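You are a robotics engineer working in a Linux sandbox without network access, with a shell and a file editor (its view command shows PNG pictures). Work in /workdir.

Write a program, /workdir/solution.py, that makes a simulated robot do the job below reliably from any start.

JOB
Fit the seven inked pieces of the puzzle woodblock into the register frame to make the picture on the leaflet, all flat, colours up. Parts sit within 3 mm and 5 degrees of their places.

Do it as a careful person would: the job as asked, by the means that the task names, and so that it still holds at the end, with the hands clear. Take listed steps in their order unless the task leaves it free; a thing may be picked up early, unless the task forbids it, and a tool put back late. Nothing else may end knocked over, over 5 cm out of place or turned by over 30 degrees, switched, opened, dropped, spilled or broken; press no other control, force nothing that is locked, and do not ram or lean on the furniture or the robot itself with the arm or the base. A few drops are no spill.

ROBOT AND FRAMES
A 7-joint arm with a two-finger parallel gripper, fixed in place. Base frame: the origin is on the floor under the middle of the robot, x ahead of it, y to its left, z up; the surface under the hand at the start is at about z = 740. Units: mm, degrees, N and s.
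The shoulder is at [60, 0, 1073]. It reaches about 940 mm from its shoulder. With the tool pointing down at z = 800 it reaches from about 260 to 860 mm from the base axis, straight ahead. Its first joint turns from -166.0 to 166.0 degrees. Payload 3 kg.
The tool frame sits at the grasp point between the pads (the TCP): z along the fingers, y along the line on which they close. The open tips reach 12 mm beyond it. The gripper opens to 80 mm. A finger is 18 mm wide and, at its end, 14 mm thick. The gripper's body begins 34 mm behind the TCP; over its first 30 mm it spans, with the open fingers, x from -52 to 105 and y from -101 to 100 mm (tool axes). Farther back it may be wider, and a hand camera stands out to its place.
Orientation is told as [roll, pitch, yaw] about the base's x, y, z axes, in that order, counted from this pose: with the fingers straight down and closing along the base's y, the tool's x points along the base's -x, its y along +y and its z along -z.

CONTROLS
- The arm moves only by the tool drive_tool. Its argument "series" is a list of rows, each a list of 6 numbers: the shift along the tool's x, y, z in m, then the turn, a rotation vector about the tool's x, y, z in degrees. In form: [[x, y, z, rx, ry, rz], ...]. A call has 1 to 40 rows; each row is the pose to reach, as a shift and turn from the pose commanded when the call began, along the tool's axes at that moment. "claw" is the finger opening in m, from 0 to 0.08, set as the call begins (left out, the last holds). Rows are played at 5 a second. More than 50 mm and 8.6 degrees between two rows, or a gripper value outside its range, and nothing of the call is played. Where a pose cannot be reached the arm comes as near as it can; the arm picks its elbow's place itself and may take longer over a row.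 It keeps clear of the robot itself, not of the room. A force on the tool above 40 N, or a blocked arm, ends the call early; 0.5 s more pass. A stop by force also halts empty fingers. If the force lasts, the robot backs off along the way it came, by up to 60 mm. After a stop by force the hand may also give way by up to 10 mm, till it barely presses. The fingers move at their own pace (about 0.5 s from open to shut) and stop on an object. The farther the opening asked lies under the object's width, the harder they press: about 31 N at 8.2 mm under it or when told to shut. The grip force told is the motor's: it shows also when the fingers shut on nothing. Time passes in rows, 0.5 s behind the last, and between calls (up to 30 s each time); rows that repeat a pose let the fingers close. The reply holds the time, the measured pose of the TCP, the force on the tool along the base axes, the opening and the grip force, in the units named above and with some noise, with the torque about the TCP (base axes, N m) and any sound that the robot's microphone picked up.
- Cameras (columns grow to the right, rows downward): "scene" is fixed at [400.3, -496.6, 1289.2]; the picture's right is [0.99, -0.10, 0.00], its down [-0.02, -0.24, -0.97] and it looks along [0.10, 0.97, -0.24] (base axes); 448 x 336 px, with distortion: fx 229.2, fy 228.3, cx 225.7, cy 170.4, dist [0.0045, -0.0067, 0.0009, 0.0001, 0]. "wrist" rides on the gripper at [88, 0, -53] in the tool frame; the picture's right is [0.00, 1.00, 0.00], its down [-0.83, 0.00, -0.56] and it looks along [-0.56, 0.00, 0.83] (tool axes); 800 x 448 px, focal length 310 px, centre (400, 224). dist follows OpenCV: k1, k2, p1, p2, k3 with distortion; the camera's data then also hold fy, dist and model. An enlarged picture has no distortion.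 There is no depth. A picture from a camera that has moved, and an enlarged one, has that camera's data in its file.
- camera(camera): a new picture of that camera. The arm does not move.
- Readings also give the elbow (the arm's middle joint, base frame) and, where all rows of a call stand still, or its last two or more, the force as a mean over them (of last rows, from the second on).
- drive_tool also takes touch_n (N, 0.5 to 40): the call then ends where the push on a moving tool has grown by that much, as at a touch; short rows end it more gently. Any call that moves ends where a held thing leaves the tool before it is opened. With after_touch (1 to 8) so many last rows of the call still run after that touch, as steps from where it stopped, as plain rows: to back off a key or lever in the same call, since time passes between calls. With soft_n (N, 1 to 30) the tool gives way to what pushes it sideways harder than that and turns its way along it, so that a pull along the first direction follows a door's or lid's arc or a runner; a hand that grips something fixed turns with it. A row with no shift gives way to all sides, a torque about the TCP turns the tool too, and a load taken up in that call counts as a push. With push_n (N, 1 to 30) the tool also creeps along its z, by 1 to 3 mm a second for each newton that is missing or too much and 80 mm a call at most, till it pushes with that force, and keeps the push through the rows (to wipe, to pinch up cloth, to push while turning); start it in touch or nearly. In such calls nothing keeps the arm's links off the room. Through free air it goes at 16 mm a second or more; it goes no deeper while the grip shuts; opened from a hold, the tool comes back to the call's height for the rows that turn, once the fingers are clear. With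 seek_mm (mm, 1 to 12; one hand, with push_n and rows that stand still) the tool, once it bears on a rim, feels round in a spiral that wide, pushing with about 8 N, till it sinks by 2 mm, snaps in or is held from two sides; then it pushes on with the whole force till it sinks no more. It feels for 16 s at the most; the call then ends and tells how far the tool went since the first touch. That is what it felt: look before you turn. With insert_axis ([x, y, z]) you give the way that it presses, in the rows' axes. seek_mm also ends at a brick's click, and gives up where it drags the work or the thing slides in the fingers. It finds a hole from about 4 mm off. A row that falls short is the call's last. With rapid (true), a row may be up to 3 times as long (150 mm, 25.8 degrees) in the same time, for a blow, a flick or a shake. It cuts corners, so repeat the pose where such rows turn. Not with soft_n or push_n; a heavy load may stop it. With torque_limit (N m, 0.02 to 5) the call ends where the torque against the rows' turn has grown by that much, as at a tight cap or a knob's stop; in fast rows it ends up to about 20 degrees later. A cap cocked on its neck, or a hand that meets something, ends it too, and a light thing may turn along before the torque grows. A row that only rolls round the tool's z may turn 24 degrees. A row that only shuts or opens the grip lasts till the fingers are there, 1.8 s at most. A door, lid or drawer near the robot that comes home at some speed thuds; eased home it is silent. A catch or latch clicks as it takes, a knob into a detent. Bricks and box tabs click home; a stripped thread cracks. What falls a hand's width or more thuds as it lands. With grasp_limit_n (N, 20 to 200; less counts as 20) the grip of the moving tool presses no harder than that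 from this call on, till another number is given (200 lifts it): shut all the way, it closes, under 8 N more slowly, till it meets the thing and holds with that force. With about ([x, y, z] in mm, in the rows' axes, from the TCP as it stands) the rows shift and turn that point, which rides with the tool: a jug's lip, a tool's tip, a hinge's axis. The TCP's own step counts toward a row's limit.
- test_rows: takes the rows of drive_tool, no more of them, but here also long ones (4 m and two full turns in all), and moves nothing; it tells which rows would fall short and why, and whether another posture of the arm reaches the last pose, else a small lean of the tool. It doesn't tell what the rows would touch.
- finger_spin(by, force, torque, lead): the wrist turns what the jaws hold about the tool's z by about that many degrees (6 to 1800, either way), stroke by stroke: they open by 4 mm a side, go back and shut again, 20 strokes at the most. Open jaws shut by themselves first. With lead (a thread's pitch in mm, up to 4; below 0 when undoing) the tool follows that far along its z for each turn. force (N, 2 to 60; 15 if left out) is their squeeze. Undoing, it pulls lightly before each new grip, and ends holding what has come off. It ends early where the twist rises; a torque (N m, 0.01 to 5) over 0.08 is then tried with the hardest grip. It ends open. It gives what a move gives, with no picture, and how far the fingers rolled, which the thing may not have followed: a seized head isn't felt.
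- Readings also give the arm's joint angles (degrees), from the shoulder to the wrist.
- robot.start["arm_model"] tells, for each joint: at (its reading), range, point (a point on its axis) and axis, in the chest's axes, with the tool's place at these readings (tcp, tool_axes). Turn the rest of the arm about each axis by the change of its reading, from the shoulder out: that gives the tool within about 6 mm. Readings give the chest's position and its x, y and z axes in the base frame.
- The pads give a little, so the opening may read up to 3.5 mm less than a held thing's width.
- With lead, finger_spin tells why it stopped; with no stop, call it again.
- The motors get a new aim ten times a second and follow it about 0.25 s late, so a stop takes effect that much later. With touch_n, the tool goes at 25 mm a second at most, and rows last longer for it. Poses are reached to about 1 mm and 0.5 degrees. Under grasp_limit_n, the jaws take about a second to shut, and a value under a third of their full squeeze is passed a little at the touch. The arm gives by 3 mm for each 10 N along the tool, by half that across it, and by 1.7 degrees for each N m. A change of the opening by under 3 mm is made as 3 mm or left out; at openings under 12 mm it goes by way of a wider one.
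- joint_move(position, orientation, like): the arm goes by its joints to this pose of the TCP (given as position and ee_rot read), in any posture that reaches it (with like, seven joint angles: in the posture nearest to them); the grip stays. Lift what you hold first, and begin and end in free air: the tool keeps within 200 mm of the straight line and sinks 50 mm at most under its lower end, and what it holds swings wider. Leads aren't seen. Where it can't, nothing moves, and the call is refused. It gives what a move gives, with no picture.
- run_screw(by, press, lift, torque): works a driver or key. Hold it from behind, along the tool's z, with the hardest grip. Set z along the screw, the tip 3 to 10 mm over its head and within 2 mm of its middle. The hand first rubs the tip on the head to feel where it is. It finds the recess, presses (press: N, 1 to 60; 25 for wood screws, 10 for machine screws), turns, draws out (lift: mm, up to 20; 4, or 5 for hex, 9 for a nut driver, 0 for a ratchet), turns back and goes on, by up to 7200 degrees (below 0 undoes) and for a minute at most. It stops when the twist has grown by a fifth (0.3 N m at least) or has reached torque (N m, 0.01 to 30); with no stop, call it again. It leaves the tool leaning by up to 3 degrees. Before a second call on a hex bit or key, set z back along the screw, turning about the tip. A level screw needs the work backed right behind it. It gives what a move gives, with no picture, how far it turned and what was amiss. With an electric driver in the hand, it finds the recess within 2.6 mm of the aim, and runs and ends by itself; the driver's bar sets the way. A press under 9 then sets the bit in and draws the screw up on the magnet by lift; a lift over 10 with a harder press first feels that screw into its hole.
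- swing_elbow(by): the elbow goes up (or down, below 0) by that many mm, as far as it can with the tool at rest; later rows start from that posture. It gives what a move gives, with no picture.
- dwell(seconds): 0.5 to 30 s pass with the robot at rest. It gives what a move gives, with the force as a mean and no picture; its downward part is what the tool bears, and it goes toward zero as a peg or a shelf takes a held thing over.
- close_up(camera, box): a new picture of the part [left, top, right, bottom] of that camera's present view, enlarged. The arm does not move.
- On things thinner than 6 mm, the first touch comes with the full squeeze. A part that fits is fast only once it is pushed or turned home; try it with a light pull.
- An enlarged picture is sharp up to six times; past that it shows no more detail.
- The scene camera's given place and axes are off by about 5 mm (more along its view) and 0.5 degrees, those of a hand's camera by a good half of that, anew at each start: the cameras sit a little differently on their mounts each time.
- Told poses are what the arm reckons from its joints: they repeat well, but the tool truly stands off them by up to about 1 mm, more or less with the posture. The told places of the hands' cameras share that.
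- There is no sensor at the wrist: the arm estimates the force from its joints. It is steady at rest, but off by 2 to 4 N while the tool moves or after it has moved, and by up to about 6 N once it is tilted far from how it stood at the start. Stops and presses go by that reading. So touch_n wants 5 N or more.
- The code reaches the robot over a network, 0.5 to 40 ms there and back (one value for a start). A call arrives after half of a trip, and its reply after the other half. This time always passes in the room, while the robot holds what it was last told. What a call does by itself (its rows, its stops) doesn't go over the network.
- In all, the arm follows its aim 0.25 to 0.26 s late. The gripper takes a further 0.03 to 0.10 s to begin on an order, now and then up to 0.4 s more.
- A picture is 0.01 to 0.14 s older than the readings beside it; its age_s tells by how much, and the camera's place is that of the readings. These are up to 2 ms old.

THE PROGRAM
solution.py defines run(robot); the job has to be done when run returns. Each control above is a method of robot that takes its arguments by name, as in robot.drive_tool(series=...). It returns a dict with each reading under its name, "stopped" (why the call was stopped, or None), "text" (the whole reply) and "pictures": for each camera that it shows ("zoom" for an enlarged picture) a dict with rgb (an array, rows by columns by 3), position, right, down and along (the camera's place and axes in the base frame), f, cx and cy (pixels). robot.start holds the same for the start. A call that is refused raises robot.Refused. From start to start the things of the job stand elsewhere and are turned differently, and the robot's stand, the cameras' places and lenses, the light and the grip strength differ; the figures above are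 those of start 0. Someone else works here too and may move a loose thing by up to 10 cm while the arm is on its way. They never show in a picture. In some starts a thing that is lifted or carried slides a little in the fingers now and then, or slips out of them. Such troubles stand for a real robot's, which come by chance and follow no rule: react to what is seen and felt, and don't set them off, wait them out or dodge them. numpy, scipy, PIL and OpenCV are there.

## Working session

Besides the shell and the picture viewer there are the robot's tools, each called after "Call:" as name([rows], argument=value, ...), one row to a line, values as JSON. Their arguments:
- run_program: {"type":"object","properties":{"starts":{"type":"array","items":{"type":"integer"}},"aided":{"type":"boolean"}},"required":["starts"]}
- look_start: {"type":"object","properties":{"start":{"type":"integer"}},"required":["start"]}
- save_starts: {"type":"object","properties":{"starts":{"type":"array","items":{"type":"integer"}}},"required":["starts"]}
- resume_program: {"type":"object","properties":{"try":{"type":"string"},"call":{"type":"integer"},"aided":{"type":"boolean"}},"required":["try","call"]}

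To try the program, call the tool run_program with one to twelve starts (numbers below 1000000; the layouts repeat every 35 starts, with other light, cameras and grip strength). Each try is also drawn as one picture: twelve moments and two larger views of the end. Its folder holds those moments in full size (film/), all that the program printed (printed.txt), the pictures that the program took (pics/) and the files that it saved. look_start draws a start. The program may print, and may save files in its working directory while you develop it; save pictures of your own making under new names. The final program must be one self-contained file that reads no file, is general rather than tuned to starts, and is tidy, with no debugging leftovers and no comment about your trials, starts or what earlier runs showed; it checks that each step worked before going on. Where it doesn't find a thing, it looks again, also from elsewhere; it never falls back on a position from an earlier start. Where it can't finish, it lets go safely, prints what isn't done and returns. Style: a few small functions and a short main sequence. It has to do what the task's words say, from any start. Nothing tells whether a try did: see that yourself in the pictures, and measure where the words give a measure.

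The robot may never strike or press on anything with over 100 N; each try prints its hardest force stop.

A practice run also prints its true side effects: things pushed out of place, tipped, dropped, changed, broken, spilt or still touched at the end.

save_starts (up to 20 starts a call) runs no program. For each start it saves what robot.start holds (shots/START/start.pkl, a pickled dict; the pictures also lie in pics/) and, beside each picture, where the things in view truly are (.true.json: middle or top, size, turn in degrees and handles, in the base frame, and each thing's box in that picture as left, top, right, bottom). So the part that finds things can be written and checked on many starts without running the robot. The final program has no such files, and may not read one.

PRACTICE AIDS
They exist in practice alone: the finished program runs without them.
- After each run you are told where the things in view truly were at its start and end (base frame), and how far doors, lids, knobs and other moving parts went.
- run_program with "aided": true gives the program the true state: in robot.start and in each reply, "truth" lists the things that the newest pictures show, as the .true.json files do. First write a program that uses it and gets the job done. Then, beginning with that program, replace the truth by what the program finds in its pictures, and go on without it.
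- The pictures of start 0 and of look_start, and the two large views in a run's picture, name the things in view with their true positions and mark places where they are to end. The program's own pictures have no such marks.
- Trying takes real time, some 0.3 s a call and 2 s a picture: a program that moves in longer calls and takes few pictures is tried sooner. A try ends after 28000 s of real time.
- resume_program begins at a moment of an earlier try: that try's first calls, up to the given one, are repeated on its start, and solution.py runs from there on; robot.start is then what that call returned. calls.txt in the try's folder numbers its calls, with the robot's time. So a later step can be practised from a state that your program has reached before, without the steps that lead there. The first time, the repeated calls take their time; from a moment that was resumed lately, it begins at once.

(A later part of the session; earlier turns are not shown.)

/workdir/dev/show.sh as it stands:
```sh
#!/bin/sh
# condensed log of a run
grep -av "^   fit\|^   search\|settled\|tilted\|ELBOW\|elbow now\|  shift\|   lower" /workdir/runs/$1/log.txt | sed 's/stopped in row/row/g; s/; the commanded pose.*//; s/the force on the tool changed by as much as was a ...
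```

```bash
cd /workdir && sed -n 520,880p main.py
```

```text
    red = view.colours(frame, grid((0, -73.5), 20, 0.4)[33:-33])[..., 0]
    return np.mean(red < 0.65 * np.nanmedian(red))


def find_leaflet(views, frame):
    """The pose of the leaflet's lower front edge, its y axis pointing behind it, or None."""
    cells = grid((0, 260), 380, 2.5)
    layers = top_views(views, apply(frame, cells)[..., :2], TABLE + 2)
    scores = (likeness(layers, PAPER) - likeness(layers, GREY)) * (cells[..., 1] > PLATE[1])
    contrast, x, y, yaw = match(scores, cells, rectangle(210, 5) + [0, 5], rectangle(224, 11) - [0, 1],
                                np.arange(-45, 45, 1.5))
    log("leaflet", float(contrast), x, y, yaw)
    return frame @ pose_at(x, y, TABLE - frame[2, 3], yaw) if contrast > 0.45 else None


# ---------------------------------------------------------------- moving

HAND_CORNERS = np.array([(x, side * y, z) for side in (-1, 1) for x, y, z in (
    (25, 101, 34), (-25, 101, 34), (32, 101, 100), (-32, 101, 100), (52, 45, 34), (-105, 40, 34),
    (-115, 40, 80), (10, 55, -12), (-10, 55, -12))])
HAND_BOTTOM = np.array([(x, y, z) for half_y, xs in ((100, (-25, 25)), (45, (-105, 52)))
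                        for x in xs for y in np.linspace(-half_y, half_y, 9) for z in (34, 64)])


def wrist_of(aim):
    """Where the arm's last two links meet."""
    up = pose_at(*aim)[:3, 2]
    outward = np.r_[heading(bearing(aim[:3] + 207 * up)), 0]
    outward -= up * (outward @ up)
    return aim[:3] + 207 * up - 88 * outward / np.linalg.norm(outward)


def span(aim):
    return np.linalg.norm(wrist_of(aim) - SHOULDER)


def in_reach(aim, nearest=190):
    """Whether the arm gets there; its last few mm are kept for a hand that has to lean as well."""
    return nearest < span(aim) < 706 + max(abs(aim[4]), 8) / 4 and abs(aim[3] - bearing(aim) - 45) < 165


def clearance(aim, leaflet, load=()):
    """The room between the leaflet's stand and the hand, its load and the forearm."""
    hand, wrist = pose_at(*aim), wrist_of(aim)
    length = np.linalg.norm(wrist - SHOULDER)
    line = (wrist - SHOULDER) / length
    up = np.array([0, 0, 1]) - line * line[2]
    along = (327 ** 2 - 393 ** 2 + length ** 2) / (2 * length)
    elbow = SHOULDER + line * along + up / np.linalg.norm(up) * np.sqrt(max(327 ** 2 - along ** 2, 0))
    corners = apply(hand, [*HAND_CORNERS, *load])
    links = np.vstack([apply(hand, [(0, 0, 140), (0, 0, 207)]), np.linspace(wrist, elbow, 9)])
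    x, y, z = apply(np.linalg.inv(leaflet), np.vstack([corners, links])).T
    room = np.max([abs(x) - 210, 0.45 * z - 0.89 * y, y - 193, z - 265], 0)
    return min(room[:len(corners)].min(), room[len(corners):].min() - 65)


class Arm:
    """Moves the hand to aims and takes pictures with the wrist camera."""

    def __init__(self, robot):
        self.robot = robot
        self.reply = robot.start
        self.aim = aim_of(self.pose())
        self.mount = np.eye(4)

    def pose(self):
        return pose_at(*self.reply["position"], *self.reply["ee_rot"][::-1])

    def error(self):
        """How far the hand stands off its aim."""
        error = numbers_of(self.pose()) - self.aim
        return np.r_[error[:3], wrap(error[3:])]

    def play(self, aims, **options):
        """Run one row for each aim; False if the arm was stopped or fell short."""
        origin = np.linalg.inv(pose_at(*self.aim))
        steps = [origin @ pose_at(*aim) for aim in aims]
        rows = [[*HAND_TO_TOOL @ step[:3, 3] / 1000,
                 *HAND_TO_TOOL @ Rotation.from_matrix(step[:3, :3]).as_rotvec(degrees=True)] for step in steps]
        self.reply = self.robot.drive_tool(series=np.array(rows).tolist(), **options)
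        self.aim = np.array(aims[-1], float)
        error = self.error()
        arrived = not self.reply["stopped"] and abs(error[:3]).max() < 6 and abs(error[3:]).max() < 3
        if not arrived:
            log("  NOT ARRIVED", self.aim, error, self.reply["stopped"], self.reply["ft_force"], self.reply["text"].split("\n")[-1])
        if not arrived or abs(error[:3]).max() > 1.8:
            self.aim += error
        return arrived

    def move(self, *goals, step=40.0, **options):
        """Go straight from goal to goal, by so many mm a row; False if that didn't work."""
        aims = [self.aim]
        for goal in goals:
            way = goal - aims[-1]
            count = max(np.linalg.norm(way[:3]) / step, abs(way[3:]).sum() / 8)
            aims += list(np.linspace(aims[-1], goal, int(count) + 2)[1:])
        aims = aims[1:] + aims[-1:]
        return all(self.play(aims[i:i + 40], **options) for i in range(0, len(aims), 40))

    def raise_elbow(self):
        """Bring the elbow back over the hand if it has wandered to a side."""
        if abs((self.reply["elbow"] - SHOULDER)[:2] @ heading(bearing(self.aim) + 90)) > 70:
            log("  ELBOW", self.reply["elbow"], self.aim)
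            try:
                self.reply = self.robot.swing_elbow(by=400)
            except self.robot.Refused as refusal:
                log("  refused", refusal)
                return
            log("  elbow now", self.reply["elbow"], self.error())

    def settle(self, goal, within):
        """Get as near to a goal as asked; a dying wobble frees the joints from their friction."""
        wobble = np.array([1.5, 1.5, 1.0, 1.0, 0.6, 0.6])
        self.move(goal)
        for attempt in range(12):
            error = self.error()
            if np.hypot(*error[:2]) + 0.6 * abs(error[3:]).max() < within * (1 + attempt / 8) and abs(error[2]) < 0.6:
                log("   settled", attempt, error)
                return True
            self.aim += 0.6 * error
            self.play([goal + wobble * size for size in (1, -0.8, 0.6, -0.45, 0.3, -0.2, 0.1, 0, 0)])
        log("   unsettled", self.error())
        return abs(self.error()).max() < 1.5

    def grip(self, opening):
        self.play([self.aim], claw=float(np.clip(opening, 0, 80)) / 1000)
        return self.reply["grip_width"]

    def look(self, points=None):
        """A picture; with points, enlarged to the part that shows them."""
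        if points is None:
            picture = self.robot.camera(camera="wrist")["pictures"]["wrist"]
        else:
            seen = apply(np.linalg.inv(self.pose() @ CAMERA @ self.mount), points)
            pixels = np.clip((400, 224) + 310.5 * seen[:, :2] / np.maximum(seen[:, 2:], 1), 0, (800, 448))
            half = np.array([25, 14]) * np.clip(np.ceil(max((np.ptp(pixels, axis=0) + 36) / (50, 28))), 3, 16)
            middle = np.clip(np.round((pixels.min(0) + pixels.max(0)) / 2), half, (800, 448) - half)
            box = np.r_[middle - half, middle + half].astype(int).tolist()
            picture = self.robot.close_up(camera="wrist", box=box)["pictures"]["zoom"]
        return View(picture, self.pose(), self.reply["grip_width"], self.mount)


def station(angle, radius=430, height=1130):
    """An aim high over everything, looking out along a bearing."""
    return np.array([*SHOULDER[:2] + radius * heading(angle), height, angle, 8, 0])


def aim_looking_at(point, yaw, above):
    """The upright aim that has a point in the middle of the picture, from so far above it."""
    back = (above + 53) * 0.682 - 88
    return aim_of(pose_at(*point[:2] - back * heading(yaw), point[2] + above, yaw))


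# ---------------------------------------------------------------- the job

class Job:
    def __init__(self, robot):
        self.arm = Arm(robot)
        self.pieces = [Piece(name) for name in PUZZLE]
        self.frame = self.leaflet = self.area = None

    # ---- getting about

    def safe(self, aim):
        return in_reach(aim) and clearance(aim, self.leaflet) > 10 and wrist_of(aim)[2] > TABLE + 90

    def skyline(self, but=None):
        """The height of the highest piece."""
        return max([SEATED] + [piece.top() for piece in self.pieces if piece is not but and piece.pose is not None])

    def route(self, start, goal, load, over):
        """Aims that take the hand and its load to a goal, over a height and round the leaflet, or None."""
        lowest = min(apply(pose_at(0, 0, 0, *aim[3:]), [(0, 0, -30), *HAND_BOTTOM, *load])[:, 2].min()
                     for aim in np.linspace(start, goal, 12))
        margin = min(8, clearance(start, self.leaflet, load) - 1)
        for up, back, inward in product((5, 60, 130, 200, 300), (0, 40, 80, 130), (0, 60, 140)):
            above = [raised(aim, max(over - lowest + up - aim[2], 0)) for aim in (start, goal)]
            aside = [aim - np.r_[back * self.leaflet[:2, 1] + inward * heading(bearing(aim)) * (span(aim) > 600),
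                                 0, 0, 0, 0] for aim in above]
            way = [above[0], *aside, above[1], goal]
            steps = [aim for a, b in zip(way, way[1:]) for aim in np.linspace(a, b, 16)]
            if (back == 0 or all(map(in_reach, aside))) and all(
                    span(aim) < max(708, span(start), span(goal)) + 1 and clearance(aim, self.leaflet, load) > margin
                    for aim in steps):
                return way
        log("  no way to", goal)
        return None

    def travel(self, goal, piece=None, hold=None):
        """Go to a goal, slowly if with a piece in the hand; False if that didn't work."""
        self.arm.raise_elbow()
        load = () if piece is None else apply(np.linalg.inv(hold), piece.corners)
        way = self.route(self.arm.aim, goal, load, self.skyline(but=piece))
        arrived = way is not None and self.arm.move(*way, step=40 if piece is None else 20)
        self.arm.raise_elbow()
        return arrived

    def sweep_to(self, goal):
        """Swing to a station, above the height of the leaflet."""
        start = self.arm.aim
        angles = np.linspace(bearing(start), bearing(goal), 4)[1:-1]
        way = [station(angle, height=goal[2]) for angle in angles]
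        self.arm.move(np.r_[start[:2], max(start[2], goal[2] - 40), start[3:]])
        return self.arm.move(*way, goal)

    # ---- finding things

    def survey(self, radius=430, height=1130):
        """Pictures of the whole table."""
        angles = sorted((-70, -42, -14, 14, 42, 70), reverse=bearing(self.arm.aim) > 0)
        views = []
        for angle in angles:
            self.sweep_to(station(angle, radius, height))
            views.append(self.arm.look())
        return views

    def find_frame(self, views):
        """The frame's pose, proved by its ticks and turned by its lettering, or None."""
        cells = grid((450, 0), 900, 4)
        layers = top_views(views, cells, RAIL - 5)
        scores = likeness(layers, WOOD) - likeness(layers, GREY)
        for _ in range(3):
            contrast, x, y, yaw = match(scores, cells, rectangle(*PLATE) * 1.02, 16, range(0, 180, 3))
            log("frame", float(contrast), x, y, yaw)
            frame = pose_at(x, y, RAIL, yaw)
            self.sweep_to(station(bearing((x, y))))
            view = self.arm.look(apply(frame, rectangle(*PLATE)))
            ticks = find_ticks(view, frame, 14)
            if len(ticks) >= 3:
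                frame = calibrate([(view, ticks)], frame)[0]
                log("lettering", lettering(view, frame), lettering(view, frame @ pose_at(yaw=180)))
                return max(frame, frame @ pose_at(yaw=180), key=lambda pose: lettering(view, pose))
            scores[np.linalg.norm(cells - (x, y), axis=-1) < 60] = 0
        return None

    def measure_frame(self):
        """Look at the frame from all round: this fixes both the frame and the camera's mount."""
        sightings = []
        for turn in (0, -80, 90, 170):
            aim = aim_looking_at(self.frame[:3, 3], bearing(self.frame[:3, 3]) + turn, 125)
            if self.safe(aim) and in_reach(aim, 230) and self.travel(aim):
                view = self.arm.look(apply(self.frame, TICKS * 1.15))
                sightings.append((view, find_ticks(view, self.frame, 9)))
        if sum(len(ticks) >= 3 for _, ticks in sightings) < 2:
            raise Trouble("the frame can't be measured")
        self.frame = calibrate(sightings, self.frame)[0]
        self.frame, self.arm.mount = calibrate([(view, find_ticks(view, self.frame, 3)) for view, _ in sightings], self.frame)

    def spot_pieces(self, views, pieces):
        """Rough poses from a survey; the leaflet's own pictures of the pieces don't count."""
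        for view in views:
            view.mount = self.arm.mount
            view.hide(apply(self.leaflet, [(x, y, z) for x in (-212, 212) for y, z in ((0, 0), (135, 265))]))
        for piece in pieces:
            piece.pose = next(iter(search(views, piece.front, grid(self.frame[:2, 3], 690, 3), LYING)), None)

    def prepare(self):
        for radius, height in ((430, 1130), (340, 1200), (540, 1100)):
            views = self.survey(radius, height)
            self.frame = self.find_frame(views)
            self.leaflet = None if self.frame is None else find_leaflet(views, self.frame)
            if self.leaflet is not None:
                break
        else:
            raise Trouble("the frame and its leaflet weren't found")
        self.measure_frame()
        self.spot_pieces(views, self.pieces)
        known = [piece.rim() for piece in self.pieces if piece.pose is not None]
        self.area = hull(np.vstack([apply(self.frame, rectangle(*PLATE)), *known]))
        log("FRAME", numbers_of(self.frame), "LEAFLET", numbers_of(self.leaflet))

    def guesses(self, views, piece, cells, heights):
        """Where to try a piece's faces, as (face, its pose): where it was, lying level, and then any way up."""
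        face = piece.face_toward(views[0].eye)
        yield face, piece.pose @ face.offset
        for height in heights:
            yield from product([piece.front], search(views, piece.front, cells, height))
        if len(heights) > 1:
            in_front = distance(apply(np.linalg.inv(self.leaflet), cells), rectangle(260, 300) + [0, 300]) > 0
            off_frame = distance(cells, apply(self.frame, rectangle(*PLATE))) > 5
            for height in heights:
                yield from product([piece.back], search(views, piece.back, cells, height))
            yield from product([piece.front], search_tilted(views[0], piece.front, cells, in_front))
            yield from product([piece.back], search_tilted(views[0], piece.back, cells, in_front & off_frame))

    def recognise(self, views, piece, cells, heights):
        """Find a piece in pictures, where it was or else on a grid; True if it shows."""
        best = 0.72
        piece.seen = False
        for face, guess in self.guesses(views, piece, cells, heights):
            pose, share = fit_resting(views, face, guess)
            if share > best and apply(pose @ face.offset, piece.corners)[:, 2].min() > TABLE - 6:
                best, piece.pose, piece.seen = share, pose @ face.offset, True
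            if best > 0.88:
                break
        return piece.seen

    def views_of(self, spot, points=None):
        """Pictures of a spot from one side after another; with points, enlarged to show them."""
        for above, turn in product((125, 200, 280), (0, 110, -70, 60)):
            aim = aim_looking_at(spot, bearing(spot) + turn, above)
            if self.safe(aim) and in_reach(aim, 245) and self.travel(aim):
                self.arm.grip(80)
                yield self.arm.look(points)

    def inspect_pocket(self):
        """Measure the pieces in the pocket, from two sides to tell their height."""
        spot = self.frame[:3, 3]
        views = list(islice(self.views_of(spot, apply(self.frame, rectangle(*RAILS))), 2))
        for piece in filter(self.in_pocket, self.pieces):
            self.recognise(views, piece, grid(spot, 130, 1.6), (SEATED, SEATED + 12, SEATED + THICK))

    def inspect(self, piece):
        """Look closely where a piece was, and note the others round it; True if it shows."""
        if self.in_pocket(piece):
            self.inspect_pocket()
            if piece.seen:
                return True
        spot = np.r_[piece.pose[:2, 3], max(piece.top(), LYING)]
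        cells = grid(spot, 160, 1.6)
        for view in islice(self.views_of(spot), 4):
            if self.recognise([view], piece, cells, (LYING, SEATED, LYING + 14, SEATED + THICK)):
                for other in self.pieces:
                    if other is not piece and other.pose is not None and not self.in_pocket(other):
                        self.recognise([view], other, cells, (LYING,))
                return True
        return False

    def locate(self, piece):
        """Find a piece where it was, or else anywhere on the table."""
        if piece.pose is not None and self.inspect(piece):
            return True
        for radius, height in ((430, 1130), (540, 1100)):
            self.spot_pieces(self.survey(radius, height), [piece])
            if piece.pose is not None and self.inspect(piece):
                return True
        return False

    # ---- places in the frame

    def place_of(self, piece, x=0.0, y=0.0, up=0.0):
        return self.frame @ pose_at(piece.home[0] + x, piece.home[1] + y, SEATED - RAIL + up)

    def offset(self, piece):
        return numbers_of(np.linalg.inv(self.place_of(piece)) @ piece.pose)

    def stray(self, piece):
        """How far a piece is off its place, at its worst corner and seen from above."""
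        return np.linalg.norm((piece.rim() - apply(self.place_of(piece), piece.outline))[:, :2], axis=1).max()

    def in_pocket(self, piece):
        return piece.pose is not None and self.stray(piece) < 14 and piece.pose[2, 2] > 0.8 and piece.pose[2, 3] < SEATED + 12

    def flat(self, piece):
        return piece.seen and self.in_pocket(piece) and abs(piece.rim()[:, 2] - SEATED).max() < 1.5

    def seated(self, piece):
        return self.flat(piece) and np.hypot(*self.offset(piece)[:2]) < 2.5 and abs(self.offset(piece)[3]) < 3.8

    def gap(self, piece, points, height):
        """How near points come to the other pieces, and to the parts of the frame above a height."""
```

```bash
cd /workdir && sed -n 880,1212p main.py
```

```text
        """How near points come to the other pieces, and to the parts of the frame above a height."""
        gaps = [distance(points, other.footprint()).min(-1) for other in self.pieces
                if other is not piece and other.pose is not None and other.top() > height - 1]
        local = apply(np.linalg.inv(self.frame), points)
        if height < RAIL + 1:
            outer = rectangle(*RAILS if height > FLOOR - 3 else PLATE)
            gaps.append(np.maximum(distance(local, outer), -distance(local, rectangle(*POCKET))).min(-1))
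        return np.min([np.full(points.shape[:-2], 99.0), *gaps], 0)

    # ---- picking up

    def has_room(self, piece, hand, opening):
        """Whether the hand has room at a pose, with its fingers round a piece."""
        fingers, body = apply(hand, finger_points(opening, (-TIP, 3, 18))), apply(hand, HAND_BOTTOM)
        if not self.safe(aim_of(hand)) or body[:, 2].min() < TABLE + 6:
            return False
        parts = [(part[part[:, 2] < self.skyline(but=piece) + margin], margin) for part, margin in ((fingers, 2.5), (body, 8))]
        return all(self.gap(piece, part, part[:, 2].min() - margin + 2.5) > margin for part, margin in parts if len(part))

    def can_take(self, piece, pose, hold, width):
        """Whether the hand can come in to a hold on a piece at a pose."""
        return all(self.has_room(piece, pose @ hold @ pose_at(z=back), opening_for(width)) for back in (0, 18))

    def grip_options(self, piece, pose):
        """The ways to take a piece at a pose and set it in its place, as (hold, width); the best first."""
        options = []
        for (rank, (x, y, direction, width)), flip in product(enumerate(piece.grips), (-90, 90)):
            hold = pose_at(x, y, TIP - piece.bite, direction + flip)
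            take, give = aim_of(pose @ hold), aim_of(self.place_of(piece) @ hold)
            if pose[2, 2] > 0.8 and self.safe(give) and self.can_take(piece, pose, hold, width):
                strain = sum(max(abs(aim[3] - bearing(aim) - 45) - 135, 0) / 12 for aim in (take, give))
                options.append((2 * rank + strain + 10 * piece.failures(hold), len(options), hold, width))
        return [option[2:] for option in sorted(options)]

    def take(self, piece, hold, width):
        """Close the fingers on a piece, after a last look at it; True if they have it."""
        arm = self.arm
        if self.travel(aim_of(piece.pose @ hold @ pose_at(z=45))):
            arm.grip(opening_for(width))
            view = arm.look(apply(piece.pose, piece.corners))
            face = piece.face_toward(view.eye)
            pose, share = fit_resting([view], face, piece.pose @ face.offset)
            if piece.pose[2, 2] > 0.8:
                if share < 0.7 or np.linalg.norm(pose[:3, 3] - piece.pose[:3, 3]) > 4:
                    log("  moved?", share)
                    piece.failed_holds.append((hold, 0.35))
                    return False
                piece.pose = pose
            goal = piece.pose @ hold
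            arm.settle(aim_of(goal @ pose_at(z=TIP + 7 + apply(np.linalg.inv(hold), piece.corners)[:, 2].max())), 0.8)
            held = arm.move(aim_of(goal), step=4, touch_n=7) and -9 < arm.grip(0) - width < 5
            log("  take", piece.name, held, arm.reply["grip_width"], width, arm.reply["finger_force"], arm.error())
            if held:
                return True
            self.let_go(opening_for(width))
        piece.failed_holds.append((hold, 1))
        return False

    def let_go(self, opening):
        self.arm.grip(opening)
        self.arm.move(aim_of(pose_at(*self.arm.aim) @ pose_at(z=35)), step=15)

    def holding(self):
        return self.arm.reply["grip_width"] > 12 and self.arm.reply["finger_force"] > 8

    def set_down(self, piece, hold, pose):
        """Carry a held piece to a pose, or else back, and let go; if it has slipped out, note where."""
        arm = self.arm
        for goal in (aim_of(pose @ hold), aim_of(piece.pose @ hold)):
            if self.holding() and self.travel(raised(goal, 12), piece, hold):
                arm.move(goal, step=3, touch_n=7)
                break
        piece.pose = arm.pose() @ np.linalg.inv(hold)
        if not self.holding():
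            log("  LOST", piece.name, arm.pose()[:3, 3], arm.reply["time_s"])
            piece.pose = pose_at(*piece.pose[:2, 3]) @ piece.grounded(piece.pose)
        self.let_go(arm.reply["grip_width"] + 14)

    # ---- pieces that can't be taken as they lie

    def is_free(self, piece, points, room):
        """Whether points lie over the part of the table that the job takes up, with room round them."""
        return (distance(points, self.area).max() < 25 and self.gap(piece, points, TABLE) > room
                and distance(apply(np.linalg.inv(self.frame), points), rectangle(*PLATE)).min() > room
                and distance(apply(np.linalg.inv(self.leaflet), points), LEAFLET).min() > room + 5)

    def free_spots(self, piece, resting, room):
        """Poses on free parts of the table for a piece that rests in a given way, the nearest first."""
        here, angles = piece.pose[:2, 3], sorted(range(-160, 181, 20), key=abs)
        for length, angle in [(0, 0), *product((40, 65, 95, 130, 170, 220, 270, 330), angles)]:
            middle = here + length * heading(bearing(here) + 180 + angle)
            for yaw in (0, 45, -45, 90, -90) if 330 < np.linalg.norm(middle - SHOULDER[:2]) < 760 else ():
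                spot = pose_at(*middle, yaw=yaw) @ resting
                if self.is_free(piece, apply(spot, piece.sides[::3]), room):
                    yield spot

    def turn_plan(self, piece):
        """A hold and a pose to let go at that turn a piece toward ink up, or None."""
        turns = [turn for turn in piece.turns(piece.pose)
                 if piece.failures(turn[0]) < 1 and self.can_take(piece, piece.pose, *turn[:2])]
        for (hold, width, after), room in product(turns[:4], (45, 20)):
            for spot in self.free_spots(piece, after, room):
                if self.can_take(piece, spot, hold, width) and abs(aim_of(spot @ hold)[3] - bearing(spot[:3, 3]) - 45) < 140:
                    return hold, width, spot
        return None

    def topple_plan(self, piece, pose):
        """Where the shut fingers start and end a push that lays a standing piece on its back, or None."""
        points, away = apply(pose, piece.sides), -pose[:3, 2] * [1, 1, 0]
        if abs(pose[2, 2]) > 0.3 or not self.is_free(piece, points + away * (points[:, 2:] - TABLE), 8):
            return None
        height = points[abs((points - pose[:3, 3]) @ np.cross(away, (0, 0, 1))) < 10, 2].max() - 5 + TIP
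        for flip in (0, 180):
            start, end = (pose_at(*(pose[:3, 3] + away * by)[:2], height, np.degrees(np.arctan2(away[1], away[0])) + flip)
                          for by in (-16, 24))
            if self.has_room(piece, start, 0) and self.has_room(piece, end, 0):
                return aim_of(start), aim_of(end)
        return None

    def fetch_plan(self, piece):
        """A hold, leaning if need be, and a spot on the table where the next step is possible, or None."""
        resting = piece.grounded(righted(piece.pose))
        turns = piece.turns(resting)[:6]
        spots = list(islice((spot for spot in self.free_spots(piece, resting, 10)
                             if self.grip_options(piece, spot) or self.topple_plan(piece, spot)
                             or any(self.can_take(piece, spot, *turn[:2]) for turn in turns)), 60))
        spots.sort(key=lambda spot: not self.can_slide(piece, spot))
        for hold, width in piece.holds(piece.pose):
            if piece.failures(hold) < 1 and self.can_take(piece, piece.pose, hold, width):
                for spot in spots:
                    if self.can_take(piece, spot, hold, width):
                        return hold, width, spot
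        return None

    def can_slide(self, piece, spot):
        """Whether a piece has a straight and free way over the table to a pose."""
        if not np.allclose(piece.pose[:3, :3], spot[:3, :3], atol=0.02) or abs(piece.pose[2, 3] - spot[2, 3]) > 1.5:
            return False
        edge, shift = apply(piece.pose, piece.edge[::3]), spot[:3, 3] - piece.pose[:3, 3]
        path = edge + np.linspace(0, 1, 2 + int(np.linalg.norm(shift) / 6))[:, None, None] * shift
        return self.gap(piece, path, TABLE).min() > min(self.gap(piece, edge, TABLE) - 0.7, 6)

    def push(self, start, end, force):
        """Come down to an aim with the fingers shut, push toward another, and withdraw."""
        arm = self.arm
        if self.travel(raised(start, 25)):
            arm.grip(0)
            if arm.move(start, step=4, touch_n=6):
                arm.move(end, step=np.clip(np.linalg.norm(end - start) / 12, 1.2, 3), touch_n=force)
                log("  pushed", numbers_of(arm.pose()) - end)
                arm.move(start, step=4)
            arm.move(raised(arm.aim, 25))

    def rearrange(self, piece):
        """Turn a piece over, or bring it to a better spot; False if there is no way to."""
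        plan = self.turn_plan(piece)
        push = self.topple_plan(piece, piece.pose)
        if push and not plan:
            log("  topple", piece.name, *push)
            self.push(*push, 8)
            return True
        plan = plan or self.fetch_plan(piece)
        if plan is None:
            return False
        hold, width, spot = plan
        log("  fetch", piece.name, "up", float(piece.pose[2, 2]), "->", float(spot[2, 2]), aim_of(piece.pose @ hold), "->", aim_of(spot @ hold), width)
        if self.take(piece, hold, width):
            way = np.linspace(self.arm.aim, aim_of(spot @ hold), 10)[1:]
            if self.can_slide(piece, spot) and all(self.has_room(piece, pose_at(*aim), width) for aim in way):
                self.arm.move(raised(self.arm.aim, 1.5), raised(way[-1], 1.5), step=12)
                piece.pose = self.arm.pose() @ np.linalg.inv(hold)
                self.let_go(width + 14)
            else:
                self.set_down(piece, hold, spot)
        return True

    # ---- setting in

    def measure_hold(self, piece, hold):
        """The hand's pose in the axes of the piece that it holds, as the camera sees it, or None."""
        guess = self.arm.pose() @ np.linalg.inv(hold)
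        view = self.arm.look(apply(guess, piece.outline))
        pose, share = fit([view], piece.front, guess, HELD, (6, 3, 1.5, 0.7, 0.3), hold)
        return np.linalg.inv(pose) @ view.hand if share > 0.65 else None

    def measure_neighbours(self, piece, hold):
        """Look past a held piece at those in the pocket."""
        view = self.arm.look()
        held = view.hand @ np.linalg.inv(hold)
        view.hide(np.vstack([apply(held @ pose_at(z=z), piece.outline * 1.04) for z in (0, -THICK)]))
        for other in self.pieces:
            if other is not piece and self.flat(other):
                pose, share = fit([view], other.front, other.pose, SET, (1.5, 0.7, 0.3))
                if share > 0.75:
                    other.pose = pose

    def best_shift(self, piece, within, wanted, height):
        """The least shift off its place that gives a piece the wanted room at a height."""
        best = np.zeros(2)
        for half, cell in ((within, within / 6), (within / 6, 0.1)):
            shifts = grid(best, half, cell).reshape(-1, 2)
            gaps = self.gap(piece, apply(self.place_of(piece), piece.edge[::2] + shifts[:, None]), height)
            index = np.argmax(np.minimum(gaps, wanted) - 0.1 * np.linalg.norm(shifts, axis=1))
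            best = shifts[index]
        log("  shift", height, best, gaps[index])
        return best

    def drop_height(self, piece, hold, width):
        """How far over the pocket's floor a piece is when the fingers are just clear of all else."""
        fingers = apply(self.place_of(piece) @ hold, np.vstack([finger_points(width), finger_points(width + 7)]))
        under = SEATED if self.gap(piece, fingers, SEATED - 3) < 1 else RAIL
        return max(under + 0.6 - fingers[:, 2].min(), 0.0)

    def lower(self, goal):
        """Go down gently; False if something is in the way."""
        arrived = self.arm.move(goal, step=1.2, touch_n=9)
        log("   lower", numbers_of(self.arm.pose()) - goal, self.arm.reply["ft_force"])
        return arrived

    def insert(self, piece, hold, width):
        """Lift a held piece, set it into its place and let go; False if it is still held or was lost.

        It enters beside its place, clear of its neighbours, and moves over before it meets the rails.
        There it keeps off the walls, which don't give way as its neighbours do.
        """
        arm = self.arm

        def aim(shift, up):
            return aim_of(self.place_of(piece, *shift, up) @ hold)

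        if not (arm.move(raised(arm.aim, 28), step=10) and self.travel(aim((0, 0), THICK + 7), piece, hold)):
            return False
        walls = (piece.outline + piece.home) / POCKET
        rest = 0.7 * ((walls.min(0) < -0.99) * 1 - (walls.max(0) > 0.99))
        for attempt in range(4):
            hold = self.measure_hold(piece, hold) if self.holding() else None
            if hold is None or tilt(hold) > 12 or self.drop_height(piece, hold, width) > 11:
                return False
            log("  hold", numbers_of(hold))
            self.measure_neighbours(piece, hold)
            entry = self.best_shift(piece, 7, 2 + attempt / 2, SEATED - 3)
            if piece.name == "sun":
                rest = self.best_shift(piece, 2, 0.4, RAIL - 3)
            drop = self.drop_height(piece, hold, width)
            arm.settle(aim(entry, THICK + 3), 0.3)
            if self.lower(aim(entry, THICK - 6)):
                arm.move(aim(rest, THICK - 8), step=1.2)
                arm.aim[:2] += 0.7 * np.clip(arm.error()[:2], -0.8, 0.8)
                if self.lower(aim(rest, drop)) or self.holding() and arm.pose()[2, 3] < aim(rest, 3)[2]:
                    piece.pose = self.place_of(piece)
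                    self.let_go(width + 6)
                    return True
                pushed = apply(np.linalg.inv(pose_at(*aim(rest, 0))) @ arm.pose(), (0, 0, 0))
                rest = rest + np.clip(hold[:2, :3] @ pushed, -0.6, 0.6)
            arm.move(raised(arm.aim, 12), aim((0, 0), THICK + 7), step=8)
        return False

    def push_home(self, piece):
        """Push a piece in the pocket toward its place with the shut fingers; False if no push would help."""
        place, pushes = self.place_of(piece), []
        lying = apply(np.linalg.inv(place) @ piece.pose, piece.edge)[:, :2]
        for direction, flip in product(range(0, 360, 6), (0, 180)):
            def extent(edge, half):
                return (edge @ heading(direction))[abs(edge @ heading(direction + 90)) < half].max(initial=0)

            start, end = (place @ pose_at(*heading(direction) * (reach + 9), TIP - 8, direction + flip)
                          for reach in (extent(lying, 17) + 3, extent(piece.edge, 14) - 0.3))
            gain = extent(lying, 14) - extent(piece.edge, 14)
            slant = extent(piece.edge, 14) - extent(piece.edge, 4)
            fingers = np.vstack([apply(hand, finger_points(0)) for hand in (start, end)])
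            if gain > 0.7 and slant < 2.5 and self.safe(aim_of(start)) and self.gap(piece, fingers, SEATED - 8) > 1:
                strain = abs(aim_of(start)[3] - bearing(start[:3, 3]) - 45) / 1000
                pushes.append((gain - 0.5 * slant - strain, direction, aim_of(start), aim_of(end)))
        if not pushes:
            return False
        gain, direction, start, end = max(pushes, key=lambda push: push[0])
        log("  push", piece.name, direction, gain)
        self.push(start, end, 8)
        return True

    def ease_in(self, piece):
        """Help down a piece that hangs in its place: a push from the side and a press on its high end."""
        if not self.in_pocket(piece):
            return False
        self.push_home(piece)
        inner = apply(piece.pose, piece.front.inner * 0.7)
        x, y, z = inner[inner[:, 2].argmax()]
        start = aim_of(pose_at(x, y, z + TIP + 5, bearing((x, y))))
        log("  press", piece.name, start)
        self.push(start, np.r_[x, y, SEATED + TIP - 6, start[3:]], 15)
        return True

    def tidy(self):
        """Push home what has strayed in the pocket, so that there is room for the rest."""
        for piece in self.pieces:
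            for _ in range(3):
                if not (self.flat(piece) and self.stray(piece) > 1.4 and self.push_home(piece) and self.inspect(piece)):
                    break
                log("  after push", piece.name, self.offset(piece))

    def fit_in(self, piece):
        """Work on one piece until it is seen flat in the pocket."""
        for _ in range(14):
            if not self.locate(piece):
                return
            log("LOCATED", piece.name, numbers_of(piece.pose), "offset", self.offset(piece), "t", self.arm.reply["time_s"])
            if self.flat(piece):
                return
            options = self.grip_options(piece, piece.pose)
            if options:
                hold, width = options[0]
                if self.take(piece, hold, width) and not self.insert(piece, hold, width):
                    self.set_down(piece, hold, piece.pose)
            elif not (self.rearrange(piece) or self.ease_in(piece)):
                return


def run(robot):
    job = Job(robot)
    try:
        job.prepare()
        for _ in range(2):
            for piece in job.pieces:
                if not job.flat(piece):
                    job.fit_in(piece)
                job.tidy()
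    except (Trouble, robot.Refused) as trouble:
        print("Stopped:", trouble)
    for piece in job.pieces:
        if piece.pose is not None:
            log("END", piece.name, job.seated(piece), job.offset(piece))
    undone = [piece.name for piece in job.pieces if not job.seated(piece)]
    print("Not in place: " + ", ".join(undone) if undone else "All seven pieces are in place.")
```

```bash
cd /workdir && ls runs/020_start6 runs/020_start6/film | head -40; dev/show.sh 020_start6 170 | grep -n "EXP\|FORCE\|fetch\|topple\|LOST\|no way" | head -120
```

```text
runs/020_start6:
calls.txt
film
film.png
log.txt
pics
printed.txt
solution.py

runs/020_start6/film:
00_0s.png
01_59s.png
02_117s.png
03_200s.png
04_316s.png
05_497s.png
06_685s.png
07_894s.png
08_1114s.png
09_1371s.png
10_1692s.png
11_1990s.png
8:EXP located hull up 1.0 [449.1 54.0 763.2 -115.2 0 0] 59.8
9:  fetch hull up 1.0 -> 0.2 [450.4 53.4 761.2 -25.2 -25.0 0] -> [404.3 -57.7 764.4 64.7 50 0] 69.3
11:EXP located hull up -0.9 [511.7 -81.7 805.7 174.0 6.4 -154.3] 93.7
12:EXP done hull
14:  fetch hull up -0.7 -> -1.0 [393.7 -53.4 780.2 32.9 0 -11.6] -> [406.0 -49.0 761.1 37.1 39.9 0] 61.6
17:  fetch hull up -0.9 -> 0.1 [524.7 -57.3 812.5 81.6 -40.6 -17.4] -> [475.6 -87.9 756.5 61.6 32.0 -15.5] 66.0
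20:  fetch hull up -0.9 -> -1.0 [640.5 26.1 774.7 -64.5 0 -0.5] -> [687.0 -52.9 761.1 25.3 -22.8 0] 23.3
23:  fetch hull up 0.1 -> 0.9 [697.7 36.1 791.0 184.6 -25.0 -0.4] -> [426.2 20.6 764.7 184.0 50 -0.5] 69.3
26:  fetch hull up -0.7 -> -1.0 [679.4 29.1 797.2 187.2 0 -5.9] -> [652.4 -61.3 761.1 -125.5 40.8 0] 69.3
29:  fetch hull up -0.8 -> -1.0 [674.6 34.7 796.5 181.4 0 3.2] -> [564.0 -49.5 761.1 -89.4 30.7 0] 69.3
32:  fetch hull up -0.8 -> -1.0 [654.5 31.5 823.8 191.5 0 -1.8] -> [596.5 -47.8 761.1 -77.8 34.0 0] 66.8
35:  fetch hull up -0.8 -> 0.2 [655.4 34.5 818.6 3.8 -42.0 0.6] -> [573.7 -123.8 749.9 -40.3 33.0 0.6] 69.3
38:  fetch hull up -0.8 -> -1.0 [645.0 30.5 833.1 190.9 0 0] -> [592.1 -52.5 761.1 -79.1 33.3 0] 66.3
41:  fetch hull up -0.8 -> -1.0 [636.5 26.9 845.0 202.2 0 -7.9] -> [586.8 -55.7 761.1 -65.3 33.9 0] 61.4
44:  fetch hull up -0.8 -> -1.0 [621.6 26.2 865.2 187.2 0 3.4] -> [571.9 -60.9 761.1 -83.8 36.4 0] 65.8
47:  fetch hull up -0.8 -> 0.2 [653.1 29.6 816.8 3.9 -34.9 1.8] -> [589.2 -96.7 758.8 -83.7 39.9 1.9] 69.3
50:  fetch hull up -0.8 -> 0.2 [665.7 33.5 803.9 4.1 -34.9 -1.2] -> [595.8 -92.3 754.6 -87.4 39.9 -1.3] 69.3
53:  fetch hull up -0.8 -> -1.0 [650.8 34.9 825.0 169.7 0 9.4] -> [592.9 -51.9 761.1 -102.9 31.5 0] 66.4
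55:EXP located sea up 1.0 [405.5 -166.3 763.1 157.6 0 0] 448.1
56:  fetch sea up 1.0 -> 0 [462.3 -191.5 761.1 -22.3 42.0 0] -> [397.3 -171.6 880.8 22.6 -48.0 0] 36.3
58:EXP located sea up 0 [396.6 -171.2 818.6 -141.9 89.7 15.4] 507.3
59:  fetch sea up 0 -> -0.9 [399.3 -171.8 885.6 22.6 42.0 0] -> [333.8 -147.2 780.1 -22.2 -33.0 0] 36.3
63:EXP located sea up 0 [396.2 -170 818.8 -113.4 89.7 44.2] 572.9
64:  fetch sea up 0 -> -0.9 [398.8 -170.5 885.8 22.2 42.0 -0.2] -> [332.5 -157.2 780.1 22.5 -33.0 -0.2] 36.3
66:EXP located sea up -1.0 [390.9 -123.5 739.9 22.9 0 179.9] 602.9
67:EXP done sea
69:  fetch sea up -1.0 -> 0 [442.0 -105.4 760.9 22.9 42.0 0] -> [390.1 -133.7 880.8 67.9 -48.0 0] 39.2
73:  fetch sea up -1.0 -> 0 [446.2 -103.4 761.0 23.0 42.0 0] -> [389.9 -133.6 885.6 68.0 -48.0 0] 39.2
77:  fetch sea up -1.0 -> 0 [437.7 -107.4 761.0 23.0 42.0 0] -> [390.3 -133.8 875.9 68.0 -48.0 0] 39.2
81:  fetch sea up -1.0 -> 0 [432.4 -108.9 760.8 22.9 42.0 0] -> [389.3 -133.6 871.1 67.9 -48.0 0] 38.4
85:  fetch sea up -1.0 -> 0 [427.8 -110.2 760.7 22.9 42.0 0] -> [388.7 -133.4 866.2 67.9 -48.0 0] 37.2
89:  fetch sea up -1.0 -> -0.2 [367.4 -129.2 760.8 22.9 -25.0 0] -> [391.8 -118.9 843.9 22.9 50 0] 25.2
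92:  fetch sea up -1.0 -> 0 [383.3 -126.6 760.9 14.1 42.0 0] -> [357.9 -154.6 890.5 59.1 -48.0 0] 39.2
96:  fetch sea up 0 -> 1.0 [367.4 -137.4 871.2 -120.3 -42.0 0] -> [402.2 -143.3 762.4 -75.4 48.0 0] 38.4
103:EXP located headland up 1.0 [540.3 337.4 763.3 151.6 0 0] 880.1
104:  fetch headland up 1.0 -> 0.2 [555.0 332.3 761.3 -28.3 35.0 0] -> [536.9 342.1 791.3 -28.3 -40 0] 29.7
106:EXP located headland up 0 [525.0 348.9 771.8 140.4 89.4 -11.1] 932.0
107:  fetch headland up 0 -> -0.9 [528.4 350.4 796.6 151.6 -35.0 -0.1] -> [540.2 370.7 757.2 61.4 40 -0.1] 28.6
109:EXP located headland up -1.0 [531.5 350 739.9 -124.6 0 -179.9] 968.9
110:EXP done headland
112:  fetch headland up -1.0 -> 0 [547.9 368.7 761.0 55.1 46.0 0] -> [522.4 345.5 796.8 10.1 -44.0 0] 28.6
115:  fetch headland up -1.0 -> 0 [545.2 365.0 761.0 55.2 46.0 0] -> [522.6 345.6 794.9 10.2 -44.0 0] 29.2
118:  fetch headland up -1.0 -> -0.2 [539.4 357.5 761.1 235.2 -25.0 0] -> [525.5 346.7 786.7 190.2 50 0] 30.2
122:  fetch headland up 0 -> 1.0 [533.5 342.3 791.9 190.9 -42.0 0] -> [516.8 354.4 762.4 145.9 48.0 0] 29.2
131:EXP located sail up 1.0 [768.4 -249.7 763.5 -164.9 0 0] 1141.8
132:  fetch sail up 1.0 -> 1.0 [766.0 -258.3 761.5 15.0 0 0] -> [728.3 -245.0 761.1 15.0 0 0] 71.1
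134:EXP located sail up 1.0 [730.5 -236.3 763.6 -165.6 0 0] 1160
135:  fetch sail up 1.0 -> 0.2 [732.5 -236.4 761.6 104.3 -25.0 0] -> [569.8 -170.5 773.0 104.2 50 0] 46.4
137:EXP done sail
138:EXP located sky up 1.0 [728.3 32.8 763.3 93.8 0 0] 1407.2
139:EXP done sky
141:EXP located sun up 1.0 [672.9 -186.9 763.5 45.4 0 0] 1420.1
142:  fetch sun up 1.0 -> 0.2 [674.0 -187.7 761.5 -35.5 -25.0 0] -> [674.5 -196.3 764.4 -80.5 50 0] 40.7
144:EXP located sun up 0 [673.6 -205.5 755.2 7.1 7.0 90.3] 1454.3
145:  fetch sun up 0 -> 0 [673.7 -203.5 755.6 -82.8 0 -7.0] -> [675.1 -215.0 757.2 -82.8 -0.3 -7.0] 40.9
147:EXP located sun up 0 [675.5 -217.3 755.7 7.4 7.8 90.5] 1489.5
148:  fetch sun up 0 -> -0.9 [674.0 -215.5 765.2 -85.9 -24.7 7.8] -> [677.8 -228.7 769.9 -74.2 49.4 10.9] 40.6
151:EXP located sun up 0 [675.6 -217.1 755.5 7.3 6.9 90.5] 1518.1
152:  fetch sun up 0 -> -0.9 [676.8 -215.1 765.0 -79.4 -24.8 -7.6] -> [676.6 -228.7 769.7 -90.8 49.5 -10.7] 40.6
154:EXP located sun up 0.8 [655.5 -246.4 764.0 48.1 7.0 32.3] 1550.8
155:  fetch sun up 0.8 -> -0.3 [649.2 -239.8 767.4 -38.6 -24.8 -7.7] -> [657.2 -258.3 769.8 -95.1 49.4 -10.8] 40.6
157:EXP done sun
165:  fetch sun up 0 -> 0.9 [657.5 -248.4 761.4 -32.4 -25.0 -1.1] -> [655.7 -246.1 765.7 -79.1 49.9 -1.6] 40.7
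166:  NA [641.9 -237.5 802.2 -32.4 -25.0 -1.1] [0.2 0.6 3.8 0 0.5 -0.1] row 11: FORCE 40 N 
168:  fetch sun up 0 -> 0.9 [658.3 -247.1 772.6 155.3 49.5 10.4] -> [665.0 -251.4 769.1 144.2 -24.8 7.4] 40.3
169:  NA [631.1 -225.6 801.3 155.3 49.5 10.4] [0.1 0.3 12.0 -0.1 0 0] row 36: FORCE 59 N 
171:  fetch sun up 0 -> 0.9 [656.7 -249.7 773.0 137.8 49.2 -12.8] -> [663.7 -254.1 769.3 151.4 -24.7 -9.1] 40.5
172:  NA [625.3 -234.8 801.6 137.8 49.2 -12.8] [2.7 -2.1 7.1 -0.3 0 -0.2] row 34: FORCE 75 N 
174:  fetch sun up 0 -> 0.9 [659.3 -247.5 771.1 -30 -24.8 -6.1] -> [660.3 -257.0 768.9 -84.1 49.6 -8.5] 40.3
175:  NA [651.8 -240.2 793.1 -30 -24.8 -6.1] [-4.4 4.8 14.9 -0.1 -0.1 0] row 2: FORCE 71 N 
179:  fetch sun up 0 -> 0.9 [658.9 -247.9 766.8 -29.5 -24.8 -6.8] -> [659.2 -252.9 769.2 -84.7 49.6 -9.5] 40.9
180:  NA [645.2 -234.0 807.4 -29.5 -24.8 -6.8] [-0.3 0.6 0.1 -0.1 0.1 0] row 11: FORCE 41 N 
182:  fetch sun up 0 -> 0.9 [657.3 -250 771.6 -36.6 -24.6 9.8] -> [657.1 -257.7 771.2 -67.0 49.1 13.7] 40.5
183:  NA [646.8 -247.3 793.5 -36.6 -24.6 9.8] [-4.8 1.6 11.7 0.1 0.2 0] row 2: FORCE 51 N 
187:  fetch sun up 0 -> 0.9 [657.6 -247.6 768.9 153.7 49.7 8.2] -> [660.8 -249.4 767.9 144.9 -24.8 5.8] 40.9
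188:  NA [629.9 -226.8 797.7 153.7 49.7 8.2] [4.2 -1.5 13.0 0.2 0.4 0.3] row 36: FORCE 84 N 
190:  fetch sun up 0 -> 0.9 [658.4 -248.4 760.2 147.0 46.0 -0.7] -> [655.6 -246.7 768.1 147.9 -29.0 -0.6] 40.7
191:  NA [630.9 -231.3 791.4 147.0 46.0 -0.7] [1.7 -0.5 11.3 -0.3 0 -0.2] row 34: FORCE 68 N 
193:  fetch sun up 0 -> 0.9 [657.7 -249.3 767.4 -36.9 -24.6 10.2] -> [656.3 -253.3 771.5 -66.6 49.1 14.3] 40.9
194:  NA [645.2 -246.3 792.9 -36.9 -24.6 10.2] [-4.0 0.4 11.9 -0.1 0.1 0.1] row 2: FORCE 40 N 
198:  fetch sun up 0 -> 0.9 [657.6 -249.1 767.7 138.8 45.4 -10.7] -> [660.6 -251.6 773.3 150.7 -28.7 -8.6] 40.9
199:  NA [628.3 -234.7 798.6 138.8 45.4 -10.7] [0.8 -0.4 5.2 0 0 0] row 34: FORCE 55 N 
201:  fetch sun up 0 -> 0.9 [658.2 -248.1 763.9 152.8 41.6 8.6] -> [658.0 -247.2 780 142.9 -32.7 7.6] 40.9
203:EXP located cloud up 1.0 [702.3 417.7 763.1 -142.9 0 0] 1778.4
204:  fetch cloud up 1.0 -> 0 [689.4 442.4 761.1 126.9 42.0 0] -> [678.1 391.0 802.8 127.0 -48.0 0] 31.1
207:EXP located cloud up 0 [677.1 387.7 774.8 -143.6 0 -89.3] 1816.8
208:  fetch cloud up 0 -> -0.9 [679.8 392.6 807.0 -53.6 -35.0 0] -> [701.2 363.6 760.2 -53.5 40 0.1] 30
210:EXP located cloud up -1.0 [675.2 390.8 739.8 -146.5 0 179.9] 1851.0
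211:EXP done cloud
213:  fetch cloud up -1.0 -> -1.0 [663.7 407.0 760.9 -26.5 0 0] -> [536.8 379.0 761.1 -26.5 0 0] 49.9
216:  fetch cloud up -1.0 -> 0 [567.8 342.4 760.9 -56.2 42.0 0] -> [547.3 373.1 802.8 -56.2 -48.0 0] 31.1
220:  fetch cloud up 0 -> 1.0 [560.1 358.9 801.7 124.1 -42.0 0] -> [546.7 378.9 762.4 124.0 48.0 0] 29.9
```

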